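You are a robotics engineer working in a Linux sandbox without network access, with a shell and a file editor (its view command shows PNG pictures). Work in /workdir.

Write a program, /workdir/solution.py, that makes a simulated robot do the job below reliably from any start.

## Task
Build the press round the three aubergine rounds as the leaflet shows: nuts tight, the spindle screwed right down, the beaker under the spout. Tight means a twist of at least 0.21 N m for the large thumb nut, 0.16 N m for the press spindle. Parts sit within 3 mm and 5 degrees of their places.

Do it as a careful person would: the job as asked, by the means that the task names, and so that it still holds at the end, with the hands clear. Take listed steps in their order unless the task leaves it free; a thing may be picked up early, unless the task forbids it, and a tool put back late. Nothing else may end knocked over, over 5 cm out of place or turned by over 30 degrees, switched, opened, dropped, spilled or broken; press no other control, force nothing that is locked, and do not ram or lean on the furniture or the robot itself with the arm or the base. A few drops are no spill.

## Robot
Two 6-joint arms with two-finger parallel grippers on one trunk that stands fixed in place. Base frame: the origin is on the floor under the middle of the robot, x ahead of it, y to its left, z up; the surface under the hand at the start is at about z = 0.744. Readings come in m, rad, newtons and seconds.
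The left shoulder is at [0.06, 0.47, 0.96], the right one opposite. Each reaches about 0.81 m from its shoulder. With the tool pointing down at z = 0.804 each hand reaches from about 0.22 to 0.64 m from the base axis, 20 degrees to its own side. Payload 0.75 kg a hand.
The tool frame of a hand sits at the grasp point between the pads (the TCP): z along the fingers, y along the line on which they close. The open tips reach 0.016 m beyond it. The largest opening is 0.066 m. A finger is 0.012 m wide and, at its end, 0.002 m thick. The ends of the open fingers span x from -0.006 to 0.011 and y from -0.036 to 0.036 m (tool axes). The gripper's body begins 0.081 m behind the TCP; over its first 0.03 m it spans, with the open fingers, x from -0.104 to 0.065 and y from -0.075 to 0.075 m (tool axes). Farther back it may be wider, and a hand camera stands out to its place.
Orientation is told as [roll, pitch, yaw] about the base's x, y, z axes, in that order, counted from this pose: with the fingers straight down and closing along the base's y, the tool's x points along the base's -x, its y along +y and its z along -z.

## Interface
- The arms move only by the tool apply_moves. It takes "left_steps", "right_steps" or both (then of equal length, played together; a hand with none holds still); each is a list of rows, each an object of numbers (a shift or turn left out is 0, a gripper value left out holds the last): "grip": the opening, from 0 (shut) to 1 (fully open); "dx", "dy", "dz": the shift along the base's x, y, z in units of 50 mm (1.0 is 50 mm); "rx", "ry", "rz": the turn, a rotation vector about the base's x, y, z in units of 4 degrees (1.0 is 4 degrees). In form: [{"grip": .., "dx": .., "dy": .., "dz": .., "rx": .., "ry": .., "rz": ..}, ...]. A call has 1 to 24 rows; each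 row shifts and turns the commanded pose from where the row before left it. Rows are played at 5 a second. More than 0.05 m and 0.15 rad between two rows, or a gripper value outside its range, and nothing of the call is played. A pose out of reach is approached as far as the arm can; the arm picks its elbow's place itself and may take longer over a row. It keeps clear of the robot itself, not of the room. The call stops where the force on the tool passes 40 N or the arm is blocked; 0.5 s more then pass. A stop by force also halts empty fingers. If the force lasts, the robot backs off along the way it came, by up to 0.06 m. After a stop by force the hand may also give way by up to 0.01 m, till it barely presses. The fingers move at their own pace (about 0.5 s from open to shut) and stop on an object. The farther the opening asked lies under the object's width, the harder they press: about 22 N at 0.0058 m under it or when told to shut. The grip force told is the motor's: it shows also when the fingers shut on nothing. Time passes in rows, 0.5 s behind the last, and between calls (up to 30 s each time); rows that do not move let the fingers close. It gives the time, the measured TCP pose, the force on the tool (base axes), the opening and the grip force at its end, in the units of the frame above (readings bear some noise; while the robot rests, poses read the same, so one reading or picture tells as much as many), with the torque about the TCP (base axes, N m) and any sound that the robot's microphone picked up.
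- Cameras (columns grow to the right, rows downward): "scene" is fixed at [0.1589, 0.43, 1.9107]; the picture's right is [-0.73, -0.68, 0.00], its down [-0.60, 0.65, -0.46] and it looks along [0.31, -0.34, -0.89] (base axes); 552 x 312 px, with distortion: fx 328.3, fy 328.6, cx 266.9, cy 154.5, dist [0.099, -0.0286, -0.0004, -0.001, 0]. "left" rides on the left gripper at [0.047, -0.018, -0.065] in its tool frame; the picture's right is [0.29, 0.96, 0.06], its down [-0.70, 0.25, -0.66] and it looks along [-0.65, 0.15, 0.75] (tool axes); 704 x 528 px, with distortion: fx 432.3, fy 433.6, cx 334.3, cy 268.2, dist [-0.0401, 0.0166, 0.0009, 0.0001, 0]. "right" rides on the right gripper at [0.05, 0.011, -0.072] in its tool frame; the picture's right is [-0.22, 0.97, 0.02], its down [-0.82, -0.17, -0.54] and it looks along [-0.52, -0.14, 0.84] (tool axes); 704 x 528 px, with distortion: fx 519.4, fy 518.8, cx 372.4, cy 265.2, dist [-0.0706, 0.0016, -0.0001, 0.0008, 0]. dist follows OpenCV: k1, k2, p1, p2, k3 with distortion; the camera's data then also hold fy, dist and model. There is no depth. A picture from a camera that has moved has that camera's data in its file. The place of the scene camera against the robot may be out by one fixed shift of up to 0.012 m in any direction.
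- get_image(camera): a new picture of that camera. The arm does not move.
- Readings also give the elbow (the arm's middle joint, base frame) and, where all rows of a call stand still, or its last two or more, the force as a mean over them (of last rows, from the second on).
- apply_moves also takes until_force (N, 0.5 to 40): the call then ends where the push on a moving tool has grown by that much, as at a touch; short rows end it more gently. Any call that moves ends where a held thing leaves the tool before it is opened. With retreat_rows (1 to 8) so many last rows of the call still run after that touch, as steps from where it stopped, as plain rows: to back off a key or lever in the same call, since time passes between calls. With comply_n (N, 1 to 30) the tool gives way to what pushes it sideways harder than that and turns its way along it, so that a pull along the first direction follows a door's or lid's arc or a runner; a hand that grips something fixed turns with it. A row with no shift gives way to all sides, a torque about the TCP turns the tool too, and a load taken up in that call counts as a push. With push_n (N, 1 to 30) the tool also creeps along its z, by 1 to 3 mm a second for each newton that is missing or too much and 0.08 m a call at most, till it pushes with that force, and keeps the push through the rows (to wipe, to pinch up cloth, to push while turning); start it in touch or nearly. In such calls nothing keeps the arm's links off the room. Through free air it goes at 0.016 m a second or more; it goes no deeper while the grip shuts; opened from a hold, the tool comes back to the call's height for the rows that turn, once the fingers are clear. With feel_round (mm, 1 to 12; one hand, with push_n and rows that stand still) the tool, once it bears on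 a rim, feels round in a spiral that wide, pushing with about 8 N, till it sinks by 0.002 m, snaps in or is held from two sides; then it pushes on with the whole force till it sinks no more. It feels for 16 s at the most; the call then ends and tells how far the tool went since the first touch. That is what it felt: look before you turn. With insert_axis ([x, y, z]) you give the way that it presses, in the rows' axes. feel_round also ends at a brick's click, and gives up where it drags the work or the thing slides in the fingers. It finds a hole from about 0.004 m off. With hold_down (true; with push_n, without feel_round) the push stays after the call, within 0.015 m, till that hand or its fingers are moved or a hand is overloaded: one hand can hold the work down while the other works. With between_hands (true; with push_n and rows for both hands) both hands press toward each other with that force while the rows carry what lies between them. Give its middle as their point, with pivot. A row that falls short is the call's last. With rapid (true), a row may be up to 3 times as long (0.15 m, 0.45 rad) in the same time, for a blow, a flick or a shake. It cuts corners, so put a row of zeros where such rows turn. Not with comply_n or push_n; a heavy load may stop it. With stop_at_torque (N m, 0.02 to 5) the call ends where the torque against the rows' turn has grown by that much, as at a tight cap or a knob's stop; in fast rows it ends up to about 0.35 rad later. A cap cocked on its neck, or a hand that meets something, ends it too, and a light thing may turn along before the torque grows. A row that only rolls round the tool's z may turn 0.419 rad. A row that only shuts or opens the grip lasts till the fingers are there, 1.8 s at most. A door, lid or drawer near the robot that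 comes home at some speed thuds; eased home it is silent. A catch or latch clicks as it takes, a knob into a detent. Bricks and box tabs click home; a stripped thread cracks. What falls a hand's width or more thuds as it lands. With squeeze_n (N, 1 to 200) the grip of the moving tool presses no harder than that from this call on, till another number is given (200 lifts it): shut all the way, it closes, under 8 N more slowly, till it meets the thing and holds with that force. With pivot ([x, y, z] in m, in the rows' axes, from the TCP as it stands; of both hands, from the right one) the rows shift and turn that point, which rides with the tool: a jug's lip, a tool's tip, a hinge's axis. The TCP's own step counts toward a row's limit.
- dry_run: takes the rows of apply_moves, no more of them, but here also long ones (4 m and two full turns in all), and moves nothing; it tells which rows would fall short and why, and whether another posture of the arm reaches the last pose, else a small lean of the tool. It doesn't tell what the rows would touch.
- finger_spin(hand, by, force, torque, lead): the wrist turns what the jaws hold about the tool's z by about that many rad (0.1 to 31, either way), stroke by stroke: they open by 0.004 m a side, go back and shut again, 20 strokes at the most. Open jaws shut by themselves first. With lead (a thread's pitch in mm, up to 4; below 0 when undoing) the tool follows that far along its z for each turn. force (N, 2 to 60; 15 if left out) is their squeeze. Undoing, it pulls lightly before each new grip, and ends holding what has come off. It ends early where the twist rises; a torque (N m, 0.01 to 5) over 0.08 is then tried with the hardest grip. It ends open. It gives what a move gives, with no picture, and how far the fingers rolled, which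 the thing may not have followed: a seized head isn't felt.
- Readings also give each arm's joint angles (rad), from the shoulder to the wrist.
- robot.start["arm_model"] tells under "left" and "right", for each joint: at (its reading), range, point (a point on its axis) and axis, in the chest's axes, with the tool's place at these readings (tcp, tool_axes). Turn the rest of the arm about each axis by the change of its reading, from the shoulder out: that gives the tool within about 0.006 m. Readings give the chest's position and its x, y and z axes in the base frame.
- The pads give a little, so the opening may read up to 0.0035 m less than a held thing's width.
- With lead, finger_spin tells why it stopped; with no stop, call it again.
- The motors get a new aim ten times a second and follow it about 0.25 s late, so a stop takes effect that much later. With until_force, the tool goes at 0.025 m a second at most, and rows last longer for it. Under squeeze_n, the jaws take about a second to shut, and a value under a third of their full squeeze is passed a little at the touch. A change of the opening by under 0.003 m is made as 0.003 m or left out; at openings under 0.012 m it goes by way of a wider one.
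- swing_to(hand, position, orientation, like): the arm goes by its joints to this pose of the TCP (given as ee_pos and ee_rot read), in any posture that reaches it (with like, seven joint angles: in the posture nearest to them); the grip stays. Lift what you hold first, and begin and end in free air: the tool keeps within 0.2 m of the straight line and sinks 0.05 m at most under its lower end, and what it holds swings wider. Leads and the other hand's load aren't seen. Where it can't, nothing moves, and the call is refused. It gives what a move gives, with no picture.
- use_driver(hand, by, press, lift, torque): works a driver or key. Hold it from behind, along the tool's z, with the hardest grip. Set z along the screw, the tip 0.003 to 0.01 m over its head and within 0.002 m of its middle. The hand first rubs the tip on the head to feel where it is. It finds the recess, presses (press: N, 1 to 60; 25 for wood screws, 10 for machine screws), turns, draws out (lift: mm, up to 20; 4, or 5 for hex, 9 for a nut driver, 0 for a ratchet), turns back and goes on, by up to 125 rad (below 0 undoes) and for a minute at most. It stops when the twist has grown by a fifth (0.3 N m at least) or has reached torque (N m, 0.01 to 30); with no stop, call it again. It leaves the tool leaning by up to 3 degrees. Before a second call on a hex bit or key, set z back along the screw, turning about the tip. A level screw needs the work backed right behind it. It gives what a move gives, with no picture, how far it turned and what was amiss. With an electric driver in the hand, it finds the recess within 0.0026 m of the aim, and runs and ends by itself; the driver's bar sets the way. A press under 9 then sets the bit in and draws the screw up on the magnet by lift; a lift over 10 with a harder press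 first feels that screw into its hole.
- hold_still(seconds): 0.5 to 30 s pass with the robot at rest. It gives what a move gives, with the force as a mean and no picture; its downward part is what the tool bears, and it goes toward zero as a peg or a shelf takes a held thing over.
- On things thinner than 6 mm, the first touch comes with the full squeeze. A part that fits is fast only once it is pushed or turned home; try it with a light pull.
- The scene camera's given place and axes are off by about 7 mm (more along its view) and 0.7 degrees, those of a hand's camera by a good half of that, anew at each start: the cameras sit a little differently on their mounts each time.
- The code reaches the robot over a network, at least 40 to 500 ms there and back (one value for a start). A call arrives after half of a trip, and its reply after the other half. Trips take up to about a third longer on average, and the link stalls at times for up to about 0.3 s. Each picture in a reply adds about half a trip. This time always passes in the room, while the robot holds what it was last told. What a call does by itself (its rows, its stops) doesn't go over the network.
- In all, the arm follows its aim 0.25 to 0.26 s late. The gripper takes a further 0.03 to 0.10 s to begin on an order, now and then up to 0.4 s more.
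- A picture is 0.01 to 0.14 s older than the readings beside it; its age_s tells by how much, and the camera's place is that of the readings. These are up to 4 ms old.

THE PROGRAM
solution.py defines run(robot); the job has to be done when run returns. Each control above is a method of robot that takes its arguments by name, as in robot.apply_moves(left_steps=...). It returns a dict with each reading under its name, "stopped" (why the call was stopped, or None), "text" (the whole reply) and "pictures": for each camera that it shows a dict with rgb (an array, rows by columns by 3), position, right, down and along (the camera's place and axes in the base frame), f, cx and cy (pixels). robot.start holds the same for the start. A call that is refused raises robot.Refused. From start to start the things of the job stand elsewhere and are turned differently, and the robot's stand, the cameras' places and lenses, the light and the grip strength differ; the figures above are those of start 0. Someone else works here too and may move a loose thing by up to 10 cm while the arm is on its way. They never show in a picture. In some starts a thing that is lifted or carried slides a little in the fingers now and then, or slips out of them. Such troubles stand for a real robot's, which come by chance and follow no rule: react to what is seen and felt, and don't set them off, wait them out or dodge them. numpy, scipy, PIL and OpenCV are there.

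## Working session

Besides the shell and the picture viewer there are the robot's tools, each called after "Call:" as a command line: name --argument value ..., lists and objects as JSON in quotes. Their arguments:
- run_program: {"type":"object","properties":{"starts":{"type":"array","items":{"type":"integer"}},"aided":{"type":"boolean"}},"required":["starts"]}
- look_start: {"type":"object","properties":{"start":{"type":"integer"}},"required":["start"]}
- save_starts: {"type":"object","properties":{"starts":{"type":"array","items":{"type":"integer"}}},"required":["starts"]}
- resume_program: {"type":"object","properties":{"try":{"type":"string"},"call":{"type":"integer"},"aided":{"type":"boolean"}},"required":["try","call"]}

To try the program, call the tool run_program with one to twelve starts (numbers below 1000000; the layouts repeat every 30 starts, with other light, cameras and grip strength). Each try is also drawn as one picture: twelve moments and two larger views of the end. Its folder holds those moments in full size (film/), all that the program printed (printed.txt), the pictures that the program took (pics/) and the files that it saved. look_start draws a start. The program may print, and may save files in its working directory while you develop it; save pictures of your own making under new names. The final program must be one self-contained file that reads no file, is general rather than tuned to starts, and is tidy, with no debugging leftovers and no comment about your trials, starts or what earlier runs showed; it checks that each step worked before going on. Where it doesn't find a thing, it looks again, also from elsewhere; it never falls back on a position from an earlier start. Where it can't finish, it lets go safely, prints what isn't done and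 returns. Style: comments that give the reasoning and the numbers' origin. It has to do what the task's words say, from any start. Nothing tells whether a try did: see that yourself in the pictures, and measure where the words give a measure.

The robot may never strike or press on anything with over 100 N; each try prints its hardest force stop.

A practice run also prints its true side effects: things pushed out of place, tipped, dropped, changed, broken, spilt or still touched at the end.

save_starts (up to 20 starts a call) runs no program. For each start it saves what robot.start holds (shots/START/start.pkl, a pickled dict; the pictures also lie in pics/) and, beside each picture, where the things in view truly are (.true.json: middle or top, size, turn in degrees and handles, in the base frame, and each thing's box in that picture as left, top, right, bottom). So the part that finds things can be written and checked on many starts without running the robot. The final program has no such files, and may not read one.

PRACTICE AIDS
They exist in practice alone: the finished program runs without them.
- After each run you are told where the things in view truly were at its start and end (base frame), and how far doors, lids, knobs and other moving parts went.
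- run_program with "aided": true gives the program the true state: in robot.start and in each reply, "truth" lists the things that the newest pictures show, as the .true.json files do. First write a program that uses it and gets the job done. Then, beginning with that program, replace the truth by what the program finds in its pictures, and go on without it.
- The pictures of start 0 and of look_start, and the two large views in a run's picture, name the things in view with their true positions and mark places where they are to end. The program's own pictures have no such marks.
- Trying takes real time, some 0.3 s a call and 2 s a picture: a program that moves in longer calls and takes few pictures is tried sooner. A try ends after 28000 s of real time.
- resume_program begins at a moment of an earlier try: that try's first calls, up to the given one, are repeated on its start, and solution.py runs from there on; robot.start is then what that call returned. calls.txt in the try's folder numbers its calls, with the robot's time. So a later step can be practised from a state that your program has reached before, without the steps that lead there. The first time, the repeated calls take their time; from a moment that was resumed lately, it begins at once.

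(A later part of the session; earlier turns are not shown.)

```bash
cd /workdir; wc -l src/*.py; cat build.sh; cat dev/ed.py
```

```text
   226 src/10_geometry.py
   116 src/20_shapes.py
   256 src/30_vision.py
    93 src/35_finding.py
    85 src/40_kinematics.py
   289 src/50_arms.py
   223 src/60_room.py
   160 src/62_kinds.py
   136 src/65_planning.py
   291 src/70_bench.py
   349 src/80_handling.py
   207 src/90_job.py
  2431 total
#!/bin/bash
# ./build.sh [extra dev files...]
cd /workdir; python - "$@" <<'P'
import sys,glob
open('solution.py','w').write('\n\n\n'.join(open(f).read().strip('\n') for f in sorted(glob.glob('src/*.py'))+sys.argv[1:])+'\n')
compile(open('solution.py').read(),'solution.py','exec')
P
wc -l solution.py
def sub(f,a,b,n=1):
    import glob
    f=glob.glob(f'/workdir/src/{f}*')[0] if f[0].isdigit() else f
    s=open(f).read(); assert s.count(a)>=1,(f,a); assert n==0 or s.count(a)==n,(f,a,s.count(a)); open(f,'w').write(s.replace(a,b))
def fn(f,name,new):
    """replace def/class `name` (with decorators kept) by new text"""
    import glob,re
    f=glob.glob(f'/workdir/src/{f}*')[0] if f[0].isdigit() else f
    L=open(f).read().split('\n'); idx=[i for i,l in enumerate(L) if re.match(rf'\s*(def|class) {name}\b',l)]; assert len(idx)==1,(name,idx)
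    i=idx[0]; ind=len(L[i])-len(L[i].lstrip()); j=i+1
    while j<len(L) and (not L[j].strip() or len(L[j])-len(L[j].lstrip())>ind): j+=1
    while not L[j-1].strip(): j-=1
    new=new.strip('\n')
    if not new:
        while j<len(L) and not L[j].strip(): j+=1
    open(f,'w').write('\n'.join(L[:i]+([new] if new else [])+L[j:]))
```

```bash
cd /workdir; cat src/70_bench.py
```

```text
# ---------------------------------------------------------------- knowing what is where

BOARD_HEIGHT = 0.755        # a first guess; the pictures give the true one
PARKED = np.array([0.27, 0.55, 1.08])


def lattice(x, y, z):
    """Points all over a level rectangle."""
    return np.array([(a, b, z) for a in np.linspace(*x, 10) for b in np.linspace(*y, 10)])


class Bench:
    """The robot's picture of the table, and the looking that keeps it true."""

    def __init__(self, rig):
        self.rig = rig
        self.parts = []
        self.press = Body(base_shape(0.96), shift(0.55, 0, BOARD_HEIGHT))
        self.board = Body(Shape(), self.press.T)
        self.beam = Body(Shape().block((0, 170), (-800, 800), (0, 840)), np.eye(4))
        self.unknown = [Body(Shape().block((350, 950), (-700, 800), (0, 1000)), np.eye(4))]

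    @property
    def table(self):
        return self.board.T[2, 3] - BOARD * self.board.shape.mm

    @property
    def bodies(self):
        return [self.board, self.press, *self.parts]

    @property
    def built(self):
        return [self.press, *[part for part in self.parts if part.place is not None]]

    def around(self, point, reach=0.2):
        return [self.board, self.press, *[part for part in self.parts if norm(part.middle - point) < reach]]

    def heights(self, *without):
        return Heights([body for body in (*self.bodies, self.beam, *self.unknown) if body not in without], self.table)

    def room_for(self, arm):
        return Room(arm, self.heights(arm.held))

    def move(self, arm, T, room=None):
        goal = arm.joints(T)
        path = leeway(goal) > -0.05 and (room or self.room_for(arm)).route(goal)
        if not path:
            raise NoWay(f"the {arm.side} arm has no way to get there")
        if not arm.follow(path):
            raise Mishap(f"the {arm.side} arm was stopped on its way")

    def park(self, arm, first_try=True):
        """Bring an arm out of the way. If the other one boxes it in, that one goes first."""
        home = frame(DOWN, PARKED * [1, arm.sign, 1])
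        if norm(gap(home, arm.T)[:3]) > 0.03:
            try:
                self.move(arm, home)
            except NoWay:
                if not first_try:
                    raise
                self.park(arm.other, False)
                self.move(arm, home)

    def ready_to_look(self, arm):
        """Open the fingers, which would fill the picture. Returns the arm's room."""
        if arm.opening < WIDEST - 2 * MM:
            if self.heights().clearance(arm.T[None], np.concatenate(hand_points(66)))[0] < 6:
                self.park(arm)
            arm.grip(WIDEST)
        return self.room_for(arm)

    def inspect(self, arm, points, distances, slope, without=None, then=None):
        """Pictures that show the points from about these distances, and from different sides.

        slope is how steeply they should look down; the last one is taken near the tool pose `then`.
        """
        target, room = points.mean(0), self.ready_to_look(arm)
        poses, eyes = room.viewpoints([target], min(distances))
        unseen = ~arm.view.shows((points - poses[:, None, :3, 3]) @ poses[:, :3, :3])
        for body in (*self.around(target), arm.other.body()):
            if body is not without:
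                there = inv(body.T)
                unseen |= np.array([body.shape.hides(put(there, eyes), point, -MM) for point in put(there, points)]).T
        q, ways = arm.joints(poses), unit(target - eyes)
        cost = 4 * unseen.mean(1) + 2 * (np.arcsin(-ways[:, 2]) - slope) ** 2 + 0.1 * q[:, 3] ** 2
        pictures = []
        for distance in distances:
            travel = abs(q - arm.q).max(1)
            if then is not None:
                travel = travel * (len(pictures) == 0) + 2 * abs(q - arm.joints(then)).max(1)
            best = (cost + 8 * abs(norm(target - eyes) - distance) + 0.35 * travel + 0.2 * (travel > 0.01)).argmin()
            if abs(q[best] - arm.q).max() > 0.01:
                self.move(arm, poses[best], room)
            pictures.append(arm.look())
            cost += 2.5 * np.exp(-(angle_between(ways, ways[best]) / 0.7) ** 2)
        return pictures

    def scan(self, arm, points, count):
        """So many pictures that between them show each point often, from steeply above and close by."""
        room = self.ready_to_look(arm)
        poses, eyes = room.viewpoints(points, 0.26)
        sights = eyes[:, None] - points
        worth = arm.view.shows((points - poses[:, None, :3, 3]) @ poses[:, :3, :3]) * unit(sights)[..., 2] ** 3
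        worth *= np.minimum(0.3 / norm(sights), 1)
        wanted, chosen, pictures = np.ones(len(points)), [], []
        for _ in range(count):
            chosen.append((worth @ wanted).argmax())
            wanted *= 1 - 0.65 * worth[chosen[-1]]
            worth[norm(eyes - eyes[chosen[-1]]) < 0.07] *= 0.2
        while chosen:
            chosen.sort(key=lambda k: -abs(arm.joints(poses[k]) - arm.q).max())
            self.move(arm, poses[chosen.pop()], room)
            pictures.append(arm.look())
        return pictures

    def set_press(self, T):
        for part in self.built[1:]:
            part.T = T @ inv(self.press.T) @ part.T
        self.press.T = T

    def register(self, pictures, slides=(1, 4)):
        """Fit the pictures to the press, which may have slid by so many mm on its board. Tells whether it shows."""
        others = self.around(self.press.T[:3, 3] + 0.1 * UP, 0.3)[2:]
        for slide in slides:
            seen, spread = Body(self.press.shape, self.press.T), doubt((slide, slide, 0.05), (0.01, 0.01, 0.4 * slide))
            search(pictures, seen, spread + doubt(0.7, 0.05), others, 1500 + 400 * slide)
            priors = {seen: (self.press.T, spread), **{picture: (picture.T, doubt(0.7, 0.15)) for picture in pictures}}
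            refine(pictures, [seen], priors, others)
            note("press", gap(seen.T, self.press.T) * 1000, [agreement([p], seen, others)[0] for p in pictures], *[gap(p.T, priors[p][0]) * 1000 for p in pictures])
            score, count = agreement(pictures, seen, others)
            note("press [count", count)
            # A few edges fit nearly anywhere, so it takes many to believe in a long slide.
            if score > 0.3 and (slide == 1 or count > 80):
                self.set_press(seen.T)
                return True
            for picture in pictures:
                picture.T = priors[picture][0]
        return False

    def find_press(self, arm, slides):
        points = put(self.press.T, np.array([(*p, z) for p in ngon(6, 68) for z in (12, 74)]) * self.press.shape.mm)
        pictures = self.inspect(arm, points, [0.25, 0.25], 55 * DEG)
        if not self.register(pictures, slides):
            raise Mishap("the press is not to be seen")
        return pictures

    def view_press(self, arm):
        """Pictures of the press in postures that differ enough to tell the arm's faults apart."""
        ahead, pictures = heading(self.press.T[:3, 3] - arm.shoulder), []
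        room = self.room_for(arm)
        for toward, back, height, lean, roll in (
                (ahead, 0.22, 1.08, 0, 0), (ahead, 0.17, 0.97, 15, 0), (0, 0.17, 0.97, 15, 0),
                (ahead / 2, 0.2, 0.93, 30, 0), (-1.2 * arm.sign, 0.2, 1.0, 20, 0),
                (ahead, 0.13, 1.08, 25, 70), (ahead, 0.16, 1.08, 25, -50)):
            T = frame(leaned(toward, lean * DEG, roll * arm.sign * DEG), self.press.T[:3, 3] * [1, 1, 0] + height * UP)
            T = shift(*-back * about(2, toward)[:, 0]) @ T
            while arm.joints(T)[2] < LOWEST[2] + 0.17:
                T = shift(*-5 * MM * about(2, ahead)[:, 0]) @ T
            self.move(arm, arm.true_pose(np.clip(arm.joints(T), LOWEST, HIGHEST)), room)
            pictures.append(arm.look())
        self.park(arm)
        arm.find_mount(pictures)
        return pictures

    def calibrate(self, tray):
        """Learn the arms' faults and the kit's scale from the press, whose tray should be at that point."""
        self.press.T = self.board.T = shift(*tray[:2], BOARD_HEIGHT)
        # Till they are found, the parts, the press and the leaflet get a wide berth.
        berth = Shape().block((-190, 300), (-600, 600), (0, 118)).block((-40, 40), (-125, 125), (0, 245))
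        self.unknown = [Body(berth.block((190, 400), (-280, 280), (0, 330)), self.press.T)]
        pictures = [picture for arm in self.rig.arms for picture in self.view_press(arm)]
        scale = 0.96
        for spread in (doubt(17, (2, 2, 4)), doubt(4, 1), doubt(2, 0.7)):
            sightings, scores = [], []
            for picture in pictures:
                picture.arm.place_camera(picture)
                seen = Body(self.press.shape, self.press.T)
                search([picture], seen, spread, tries=10000)
                search([picture], seen, 0.3 * spread)
                information = refine([picture], [seen], {seen: (self.press.T, doubt(30, 5))})
                sightings.append((picture, inv(picture.T) @ seen.T, information))
                scores.append(agreement([picture], seen)[0])
            scale *= fit_faults(self.rig.arms, self.press, sightings)
            self.press.shape = base_shape(scale)
            note("calibrated", scale, np.array(scores), self.press.T[:3, 3])
        self.board, self.kinds = Body(board_shape(scale), self.press.T), leaflet(scale)
        return np.median(scores) > 0.4

    def overview(self, arm):
        """A picture of the table's middle from a safe height."""
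        arm.faults = np.zeros(18)
        self.move(arm, frame(leaned(-0.6 * arm.sign, 0), (0.33, 0.2 * arm.sign, 1.1)))
        picture = arm.look()
        self.park(arm)
        return picture

    def survey(self):
        arms = self.rig.arms
        self.rig.play({arm: arm.line(frame(DOWN, [*arm.T[:2, 3], PARKED[2]]), 0.03) for arm in arms}, touching=True)
        for arm in sorted(arms, key=lambda arm: -arm.sign * arm.T[1, 3]):
            self.park(arm)
        # An arm may hide the press from the scene camera; then the hands look for it.
        for pictures in ([self.rig.scene()], map(self.overview, arms)):
            trays = [tray for picture in pictures for tray in red_ring(picture, BOARD_HEIGHT + 0.065)]
            if trays and self.calibrate(np.mean(trays, 0)):
                break
        else:
            raise Mishap("the press's base is not to be seen")

    def take_stock(self):
        """Find all loose parts."""
        self.parts = self.built[1:]
        self.unknown = [Body(Shape().block((-190, 230), (-600, 600), (0, 108)), self.board.T)]
        for arm in self.rig.arms:
            # Each arm takes its half of the board and the table round it; the tall parts stand in front.
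            points = np.r_[lattice((-160, 270), (90, 540), 5), lattice((-140, 20), (140, 410), 100)]
            points = put(self.board.T, points * [1, arm.sign, 1] * self.board.shape.mm)
            pictures = self.scan(arm, points, 12)
            self.park(arm)
            match(pictures[::2], self.board, doubt((2, 2, 0.05), (0.01, 0.01, 0.4)), [self.press])
            plan = Plan(pictures, points, [self.board, self.press])
            note("board", gap(self.board.T, self.press.T) * 1000)
            for kind in sorted(self.kinds, key=lambda kind: -kind.radius):
                if kind.side == arm.side:
                    self.discover(plan, kind)
        for kind in self.kinds:
            if self.missing(kind):
                self.hunt(kind)
        self.unknown = []

    def nearer_arm(self, point):
        return min(self.rig.arms, key=lambda arm: norm(point - arm.shoulder))

    def hunt(self, kind, near=None):
        """Look for a missing part, patch by patch, beginning where it was last known to be."""
        if near is None:
            near = put(self.board.T, [0.1, 0.3 if kind.side == "left" else -0.3, 0])
        across = [(x, y) for x in (0.3, 0.5, 0.7) for y in self.board.T[1, 3] + np.arange(-0.5, 0.51, 0.2)]
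        for x, y in [near[:2], *sorted(np.array(across), key=lambda centre: norm(centre - near[:2]))]:
            points = lattice((x - 0.12, x + 0.12), (y - 0.12, y + 0.12), self.board.T[2, 3])
            points[::2] += 2 * kind.middle
            arm = self.nearer_arm(points.mean(0))
            self.park(arm.other)
            plan = Plan(self.scan(arm, points, 5), points, [self.board, self.press])
            self.discover(plan, kind)
            self.discover(plan, kind, self.press.T[2, 3] + np.multiply((10.4, 16, FLOOR), self.press.shape.mm))
            note("hunted", x, y, self.missing(kind), show=(plan.pictures, [p for p in self.parts if p.kind is kind], []))
            if not self.missing(kind):
                return
        raise Mishap(f"a {kind.name} is not to be found")

    def missing(self, kind):
        return len(kind.places) - sum(part.kind is kind for part in self.parts)

    def settle(self, part):
        """Stand the part on what is just under it: pictures from above tell its height least well."""
        heights = self.heights(part)
        points = put(part.T, np.concatenate(part.shape.corners))
        gaps = points[:, 2] - heights.map[heights.cells(points)]
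        gaps = gaps[abs(gaps) < 5 * MM]
        if len(gaps):
            part.T = shift(z=-gaps.min() - 0.5 * MM) @ part.T

    def drafts(self, plan, kind, rests, count, ledges=()):
        """The likeliest parts of a kind in the plan, on the ledges or else on the table or the board, best first."""
        grounds = ledges if len(ledges) else np.linspace(self.table, self.board.T[2, 3], 3)
        drawn = ((score, Part(kind, T)) for score, T in plan.guesses(kind, rests, grounds))
        found = []
        for score, part in itertools.islice((pair for pair in drawn if not self.overlaps(pair[1], 10 * MM)), count):
            pictures = [picture for picture in plan.pictures if picture.shows(put(part.T, kind.points)).mean() > 0.3]
            pictures = sorted(pictures, key=lambda picture: norm(picture.eye - part.middle))[:6]
            spread = doubt((2, 2, 3), (kind.rocks, kind.rocks, 8), lever=part.T[:3, 3] - part.middle)
            found.append((score + part.match(pictures, spread, self.around(part.middle), 800), part))
        note(kind.name, np.sort([score for score, _ in found])[::-1])
        return sorted(found, key=lambda pair: -pair[0])

    def discover(self, plan, kind, ledges=()):
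        """Add the missing parts of a kind that the plan shows, lying in a usual way or else in any."""
        for rests in (kind.rests[:kind.usual], kind.rests[kind.usual:]):
            if rests and self.missing(kind):
                for score, part in self.drafts(plan, kind, rests, (len(rests) + 1) * (self.missing(kind) + 2), ledges):
                    # True parts score 0.6 to 1.5, chance likenesses mostly under 0.5.
                    if score > 0.58 and self.missing(kind) and not self.overlaps(part, 4 * MM):
                        self.parts.append(part)
                        self.settle(part)

    def overlaps(self, part, lift):
        """Whether the part, even if it were so much higher, would lie within other things."""
        core = part.middle + 0.9 * (put(part.T, part.kind.points) - part.middle)
        inside = [body.shape.holds(put(inv(body.T), core + lift * UP)) for body in self.around(part.middle)]
        return np.any(inside, 0).mean() > 0.12
```

```bash
cd /workdir; cat src/80_handling.py
```

```text
# ---------------------------------------------------------------- taking and placing

BEFORE_POST = shift(z=-0.06)


def way_out(T):
    """The steepest direction in which the fingers slide off what lies between them."""
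    return unit(UP - T[2, 1] * T[:3, 1])


class Handler(Bench):
    def go(self, arm, T, step=0.012, **how):
        if leeway(arm.joints(T)) < -0.15:
            raise Mishap(f"the {arm.side} arm does not reach that far")
        if not arm.go(T, step, **how):
            raise Mishap(f"the {arm.side} arm was stopped")

    def hover(self, arm, T, within=1.8 * MM):
        """Each move lands a little off, so it is made again till one lands near enough."""
        for near_enough in (within, within, within, within, 5 * MM, 7 * MM, 10 * MM):
            miss = gap(arm.T, T)
            if norm(miss[:3]) + 0.05 * norm(miss[3:]) < near_enough:
                return
            self.go(arm, T)
        if norm(gap(arm.T, T)[:3]) > 10 * MM:
            raise Mishap(f"something holds the {arm.side} arm up")

    def follow_part(self, pictures, part, spread, elsewhere=()):
        """Fit a part's pose. It has mostly stirred very little, but now and then a lot. Tells whether it shows."""
        others, before = self.around(part.middle), part.T
        guesses = [(before, 1, 0.55), (before, 3, 0.55), (before, 8, 0.3), *[(T, 6, 0.45) for T in elsewhere]]
        best, found = 0.27, None
        for guess, wider, enough in guesses:
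            part.T = guess
            score = part.match(pictures, wider * spread, others, 600 + 1000 * wider) - 0.03 * np.log(wider)
            if score > best:
                best, found = score, part.T
            if best > enough:
                break
        part.T = before if found is None else found
        note("followed", part.kind.name, best, gap(part.T, before) * 1000, show=(pictures, [part, self.press], others))
        return found is not None

    def locate(self, arm, part, then):
        """Look at a loose part from close by, on the way to the tool pose `then`."""
        self.park(arm.other)
        size, rocks = part.kind.radius, part.kind.rocks / 3
        pictures = self.inspect(arm, part.sample(), [0.19 + 0.6 * size, 0.13 + 0.8 * size], 62 * DEG, part, then)
        spread = doubt((2, 2, 0.7), (rocks, rocks, 3), lever=part.T[:3, 3] - part.middle)
        # Someone may have moved it between the two pictures.
        if not (self.follow_part(pictures, part, spread) and self.still_there(pictures[-1], part)):
            raise Lost(part)
        self.settle(part)

    def still_there(self, picture, part):
        seen, others = Body(part.shape, part.T), [body for body in self.around(part.middle) if body is not part]
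        search([picture], seen, doubt(1, 0.5), others, 400)
        score, count = agreement([picture], seen, others)
        note("glance", score, count)
        return count < 15 or score > 0.15

    def spots(self, part, heights, rests):
        """Poses on the free table before the board in which the part could be set down, to be taken anew."""
        kind, spots = part.kind, []
        for (x, y), rest in itertools.product(((0.27, 0.1), (0.27, -0.1), (0.3, 0.27), (0.3, -0.27)), rests):
            yaws = np.arange(0, max(kind.period(rest) - 0.01, 0.01), np.pi / 4)
            spots += [shift(x, y, self.table) @ turn(UP, yaw) @ rest for yaw in yaws]
        spots = np.array(spots)
        return spots[heights.clearance(shift(z=13 * MM) @ spots, kind.points) >= 12]

    def plan(self, part, place, *without):
        kind, heights = part.kind, self.heights(part, *without)
        goal, rise = self.press.T @ place @ shift(z=kind.drop), kind.clear - place[2, 3] - kind.drop
        return first_leg(self.rig.arms, part, goal, rise, heights, self.spots(part, heights, kind.steady))

    def way_nearer(self, arm, load):
        """The freest way to slide the gripped part nearer, till lifting it would put only that load on the shoulder."""
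        T, heights, options = arm.T, self.heights(arm.held), [(np.inf, [])]
        for toward in arm.q[0] + np.arange(-60, 61, 15) * DEG:
            steps = np.outer(np.arange(0.003, 0.1, 0.003), -about(2, toward)[:, 0]) - MM * UP
            path = arm.joints(frames(T[:3, :3], T[:3, 3] + steps))
            path = path[:(shoulder_load(path, arm.held.kind.weight) > load).sum() + 1]
            if leeway(path).min() > -0.02:
                clouds = arm.clouds(path)
                buried = clouds[..., 2] + 3 * MM < heights.map[heights.cells(clouds)]
                options.append((buried.sum() + len(path), list(path)))
        note("nearer", [(cost, len(path)) for cost, path in options])
        return min(options, key=lambda option: option[0])[1]

    def pick(self, part, leg):
        arm, grasp = leg.arm, leg.grasp
        if leg.cost > HOPELESS:
            raise Mishap(f"no hand can take the {part.kind.name} to its place")
        self.park(arm.other)
        part.missed.append(leg.pose)
        above = shift(*25 * MM * way_out(leg.pose)) @ leg.pose
        arm.grip(leg.opening)
        self.move(arm, above)
        self.hover(arm, above, 2.5 * MM)
        note("plan", part.kind.name, arm.side, leg.cost, grasp.width * 1000, grasp.tool[:3, 2], leg.pose[:3, 2], leg.spot is not None)
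        if not self.still_there(arm.look(), part):
            raise Lost(part)
        self.go(arm, leg.pose, 0.007, touching=True)
        for true_enough in (1.6, 2.4, 3):
            if norm(gap(arm.T, leg.pose)[:3]) > true_enough * MM:
                arm.learn_lag(0.1)
                self.go(arm, leg.pose, touching=True)
        note("at grasp", gap(arm.T, leg.pose) * 1000)
        arm.grip(0, part.kind.squeeze)
        note("gripped", arm.opening * 1000, grasp.width * 1000, gap(arm.T, leg.pose) * 1000)
        # Taken at a slant, the part may or may not have tipped into the grip.
        tipped = leg.pose @ inv(grasp.tool)
        slant = min((gap(T, tipped) for T in part.T @ part.kind.likes), key=norm)
        arm.held, arm.hold = part, inv(leg.pose) @ nudged(tipped, slant / 2)
        load = shoulder_load(arm.q, part.kind.weight)
        if grasp.cost == DRAG:
            # One N m less is about 6 cm nearer.
            arm.follow([arm.q, *self.way_nearer(arm, load - 1)], touching=True)
            self.release(arm, 6 * MM).missed.clear()
            return
        if load > LIFTABLE + 0.1:
            arm.follow([arm.q, *self.way_nearer(arm, LIFTABLE)], touching=True)
        if not arm.follow(arm.lifted(arm.q, np.array([6, 12, 18, 25, 25]) * MM)):
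            self.let_go(arm)
            raise Mishap(f"the {part.kind.name} does not come up")
        if abs(arm.opening - grasp.width) > 4.5 * MM:
            raise Mishap(f"the {part.kind.name} does not lie right in the fingers")
        part.missed.clear()

    def measure(self, arm, at_press=True):
        """See how the held part sits, with the other hand's camera from two sides and with its own."""
        part = arm.held
        points = part.sample()
        # The picture has to show what lies just under the part, too.
        points = np.r_[points, points[np.argsort(points[:, 2])[:4]] - 3 * MM * UP]
        pictures = self.inspect(arm.other, points, [0.16 + part.kind.radius] * 2, 35 * DEG, part) + [arm.look()]
        if at_press and not self.register(pictures):
            self.find_press(arm.other, (2, 8, 40))
        spread = doubt((1.3, 0.9, 1.3), (1, 2, 1), arm.T, part.T[:3, 3] - put(arm.T, PAD))
        # It may have swung down about the line between the pads. If it isn't seen, the worst is assumed.
        swung = [arm.T @ shift(*PAD) @ turn(EY, angle * DEG) @ shift(*-PAD) @ arm.hold for angle in range(-100, 101, 25)]
        swung = [T for T in swung if put(T, part.kind.middle)[2] < part.middle[2] - 3 * MM]
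        seen = self.follow_part(pictures, part, spread, swung)
        if not seen:
            part.T = min(swung, key=lambda T: put(T, part.kind.middle)[2], default=part.T)
        arm.hold = inv(arm.T) @ part.T
        if not seen:
            raise Mishap(f"the {part.kind.name} is not seen in the fingers")

    def best_turn(self, arm, goal, rise):
        """Of the poses that are as good as the goal, the one that the hand can best bring the part to."""
        goals = goal @ arm.held.kind.likes
        opening = min(round(arm.opening / MM) + 5, 66)
        cost = strain(arm, goals @ inv(arm.hold), opening, self.heights(arm.held), rise)
        return cost.min(), arm.held.kind.likes[cost.argmin()]

    def release(self, arm, spare=3.5 * MM):
        arm.grip(arm.opening + 2 * spare)
        part, arm.held = arm.held, None
        arm.go(shift(*25 * MM * way_out(arm.T)) @ arm.T, 0.008)
        return part

    def let_go(self, arm):
        """Lower the held part onto whatever is under it, and open the fingers."""
        heights, cloud = self.heights(arm.held), arm.clouds(arm.q[None])[0]
        free = (cloud[:, 2] - heights.map[heights.cells(cloud)]).min()
        arm.follow([arm.q, *itertools.takewhile(lambda q: leeway(q) > -0.1, arm.line(shift(z=-max(free, 0)) @ arm.T, 0.008))],
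                   touching=True)
        self.release(arm)

    def set_down(self, arm, spot):
        goal = spot @ self.best_turn(arm, spot, 0.025)[1]
        self.move(arm, shift(z=0.03) @ goal @ inv(arm.hold))
        self.measure(arm, at_press=False)
        self.park(arm.other)
        self.go(arm, shift(z=6 * MM) @ goal @ inv(arm.hold))
        self.go(arm, shift(z=-0.7 * MM) @ goal @ inv(arm.hold), 0.003, touching=True)
        self.release(arm, 6 * MM)

    def insert(self, arm, place):
        kind = arm.held.kind
        clear = kind.clear - place[2, 3]
        low = kind.entry - place[2, 3] + 4 * MM if kind.entry else 3.3 * MM

        def tool(height, aside=0.0):
            return self.press.T @ place @ shift(aside, 0, height) @ like @ inv(arm.hold)

        # If it turns out to have slid far in the fingers, the way down is planned and measured anew.
        for _ in range(3):
            cost, like = self.best_turn(arm, self.press.T @ place @ shift(z=kind.drop), clear - kind.drop)
            note("turn", cost)
            if cost > HOPELESS:
                raise Mishap(f"the {kind.name} sits badly in the fingers")
            self.move(arm, tool(clear, kind.aside))
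            self.measure(arm)
            ends = np.array([tool(clear, kind.aside), tool(kind.drop)])
            if (abs(gap(arm.T, ends[0])) < np.repeat([8 * MM, 6 * DEG], 3)).all() and leeway(arm.joints(ends)).min() > -0.06:
                break
        else:
            raise Mishap(f"the {kind.name} keeps sliding in the fingers")
        self.hover(arm, tool(clear, kind.aside))
        self.go(arm, tool(low, kind.aside), 0.016)
        if kind.entry:
            self.peck(arm, lambda height: tool(low - 4 * MM + height), measured=clear - low < 0.012)
        # A part that nothing guides is set down anew till the hand has landed true.
        for true_enough in (0.9, 1, 1.1, 1.3, 1.5):
            if not kind.drop:
                self.hover(arm, tool(3.3 * MM), 1.3 * MM)
            self.go(arm, tool(kind.drop - 0.5 * MM), 0.01, touching=True)
            note("placed", gap(arm.T, tool(kind.drop)) * 1000)
            if kind.drop or norm(gap(arm.T, tool(0))[:2]) < true_enough * MM:
                break
        return self.release(arm)

    def peck(self, arm, tool, measured):
        """Dab the part down till it goes into its fit. tool gives the pose that holds it so high above the mouth.

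        Each dab lands a little off at random; where it was held up, the fit can't be, and the next goes
        where it is now likeliest. Dabs turn the part in the fingers, so it is measured anew after a few.
        """
        grid = np.moveaxis(np.mgrid[-4:4.1:0.2, -4:4.1:0.2], 0, -1) * MM
        belief = (1 + (norm(grid) / MM) ** 2) ** -2
        for attempt in range(5):
            if attempt or not measured:
                self.hover(arm, tool(4 * MM), 2.5 * MM)
                self.measure(arm)
            self.hover(arm, tool(4 * MM), 2.5 * MM)
            mouth, drift = tool(0), np.zeros(2)
            for _ in range(4):
                chance = cv2.GaussianBlur(belief, (0, 0), 3)
                aim = grid[np.unravel_index(chance.argmax(), chance.shape)]
                poses = [shift(*aim - drift, z * MM) @ mouth for z in (4, 4, 2, 0.5, -1, -3, -5, -5)]
                if not arm.follow(list(arm.joints(np.array(poses))), touching=True):
                    raise Mishap(f"the {arm.side} arm was stopped")
                landed = put(arm.T @ arm.hold, np.zeros(3)) - put(mouth @ arm.hold, np.zeros(3))
                note("peck", aim * 1000, landed * 1000, self.rig.reply[arm.side + "_contact_force"])
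                if landed[2] < -3 * MM:
                    return
                belief *= 1 - 0.85 * np.exp(-(norm(grid - landed[:2]) / (0.6 * MM)) ** 2)
                drift += 0.35 * np.clip(landed[:2] - aim, -2 * MM, 2 * MM)
        raise Mishap(f"the {arm.held.kind.name} does not go in")

    def screw(self, part):
        """Turn a part down its thread, stroke by stroke. Tells whether it came tight."""
        kind, seat = part.kind, self.press.T @ part.place
        cost, arm, poses = best_stroke(self.rig.arms, kind, seat, self.heights(part))
        if cost > HOPELESS:
            raise Mishap(f"no hand can turn the {kind.name}")
        advance, width = kind.pitch * (len(poses) - 1) / 48, kind.pinches[0][2] * kind.shape.mm
        heights = np.maximum(np.arange(max(part.T[2, 3] - seat[2, 3], 0), -1.5 * kind.pitch, -advance), 0)
        note("strokes", arm.side, cost, len(poses), poses[0, :3, 2], heights[0] * 1000)
        self.park(arm.other)
        arm.grip(width + 10 * MM)
        self.move(arm, shift(z=heights[0] + 0.02) @ poses[0])
        for height in heights:
            self.hover(arm, shift(z=height + 0.5 * MM) @ poses[0], 2.2 * MM)
            part.T = shift(z=height) @ seat
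            note("stroke", height * 1000)
            path = arm.joints(shift(z=max(height - advance - 0.5 * MM, -0.3 * MM)) @ poses[1:])
            try:
                if self.stroke(arm, kind, width, path, near_seat=height - advance < kind.pitch / 2):
                    return True
            finally:
                arm.grip(width + 10 * MM)
            arm.follow(eased(arm.q, arm.joints(shift(z=height + 0.5 * MM) @ poses[-2::-1])))
        return False

    def stroke(self, arm, kind, width, path, near_seat):
        """Grip a part and turn it along the path. Tells whether it came tight.

        The fingers serve as a torque limiter. Only when the part stands fast can its corners prise them apart,
        which takes the squeeze times the length of a flat, and friction on top: over 0.25 N m for both threads.
        Near the seat they are read every 15 degrees; past a corner they would walk off and rock the press.
        """
        arm.grip(0, kind.squeeze)
        flats = WIDEST
        for piece in np.split(path, len(path) // 2 if near_seat else 1):
            flats = min(flats, arm.opening)
            if flats < width - 5 * MM or not arm.follow([*piece, piece[-1]], touching=True):
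                raise Mishap(f"the {kind.name} does not turn in the fingers")
            note("turned", gap(arm.T, arm.true_pose(piece[-1])) * 1000, self.rig.reply[arm.side + "_torque"][2], arm.opening * 1000, self.rig.reply[arm.side + "_grip_force"])
            if near_seat and arm.opening > flats + 0.7 * MM:
                return True
        return False

    def handhold(self, arm, goal, opening):
        """The best grip low on the arm's own post for sliding the press, and the step to make."""
        mm = self.press.shape.mm
        toward, lean, height = (grid.ravel() for grid in np.meshgrid(
            np.arange(-40, 111, 10) * DEG, np.arange(20, 76, 5) * DEG, (82, 90, 98, 110)))
        posts = np.outer(height, UP * mm) + arm.sign * POST_Y * mm * EY
        step = put(goal, posts[0]) - put(self.press.T, posts[0])
        poses = frames(leaned(-arm.sign * toward, lean), put(self.press.T, posts))
        heights = Heights([body for body in self.bodies if body not in self.built], self.table)
        built = cKDTree(np.concatenate([put(body.T, skin(body.shape.corners, 7 * MM)) for body in self.built]))
        on_the_way = [shift(*share * step) @ poses for share in np.linspace(0, 1, 9)]
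        ends = [T @ nudged(np.eye(4), share * gap(BEFORE_POST, np.eye(4))) for T in on_the_way[::8] for share in (0, 0.5, 1)]
        cost = np.max([strain(arm, T, opening - 20, heights, 0) for T in on_the_way]
                      + [strain(arm, T, opening, heights, 0) for T in ends], 0)
        # From the side, a finger gets behind the post. The higher the grip, the sooner the press tips.
        cost += np.cos(toward) + 0.03 * (height - height.min())
        for T in (poses, self.press.T @ inv(goal) @ on_the_way[-1]):
            apart = built.query(put(T, hand_points(opening)[1]), distance_upper_bound=0.02)[0].min(1)
            cost += np.interp(apart / MM, (3, 4, 11), (HOPELESS, 15, 0))
        if cost.min() > HOPELESS:
            raise Mishap(f"the {arm.side} hand finds no hold on the press")
        return poses[cost.argmin()], step

    def slide_press(self, goal):
        """Slide the press on its board with a hand on each post, or on the sleeve round it."""
        opening = 44 if len(self.built) > 4 else 36
        posts = np.multiply([(0, POST_Y, 0), (0, -POST_Y, 0)], self.press.shape.mm)
        for near_enough in (8, 8, 12, 18, 25):
            if norm(put(goal, posts) - put(self.press.T, posts)).max() < near_enough * MM:
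                return
            holds = {arm: self.handhold(arm, goal, opening) for arm in self.rig.arms}
            self.park(self.rig.right)
            for arm, (pose, _) in holds.items():
                arm.grip(opening * MM)
                self.move(arm, pose @ BEFORE_POST)
                self.hover(arm, pose @ BEFORE_POST, 3 * MM)
                self.go(arm, pose, touching=True)
                note("handhold", arm.side, pose[:3, 2], leeway(arm.joints(pose)), gap(arm.T, pose) * 1000)
            for arm in holds:
                arm.grip(0)
            starts, steps = np.array([arm.T for arm in holds]), np.array([step for _, step in holds.values()])
            done = 0 * steps
            # The soft arms trail their load: ask for that much more, and then take the strain off.
            for more, pace in ((1, 0.006), (2, 1), (0, 1)):
                aims = starts.copy()
                aims[:, :3, 3] += done + more * (steps - done)
                count = int(norm(steps).max() / pace) + 2
                through = self.rig.play({arm: list(arm.joints(np.linspace(frame(T[:3, :3], arm.T[:3, 3]), T, count)[1:]))
                                         for arm, T in zip(holds, aims)}, touching=True)
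                done = (np.array([arm.T for arm in holds]) - starts)[:, :3, 3] * [1, 1, 0]
                note("slid", done.ravel() * 1000, steps.ravel() * 1000, [(self.rig.reply[arm.side + "_contact_force"], arm.opening) for arm in holds])
                if not through or norm(steps - done).max() > 0.025:
                    steps = done
            before, after = put(self.press.T, posts), put(self.press.T, posts) + done
            turned = heading(after[0] - after[1]) - heading(before[0] - before[1])
            self.set_press(nudged(self.press.T, np.r_[done.mean(0), turned * UP]))
            for arm in holds:
                arm.grip((opening + 6) * MM)
            self.rig.play({arm: arm.line(arm.T @ BEFORE_POST, 0.015) for arm in holds})
            self.park(arm.other)
            # The board may have slid along.
            pictures = self.find_press(arm, (8, 40))
            match(pictures, self.board, doubt((5, 1.5, 0.05), (0.01, 0.01, 0.15)), self.bodies[1:], 3000)
        raise Mishap("the press does not slide")
```

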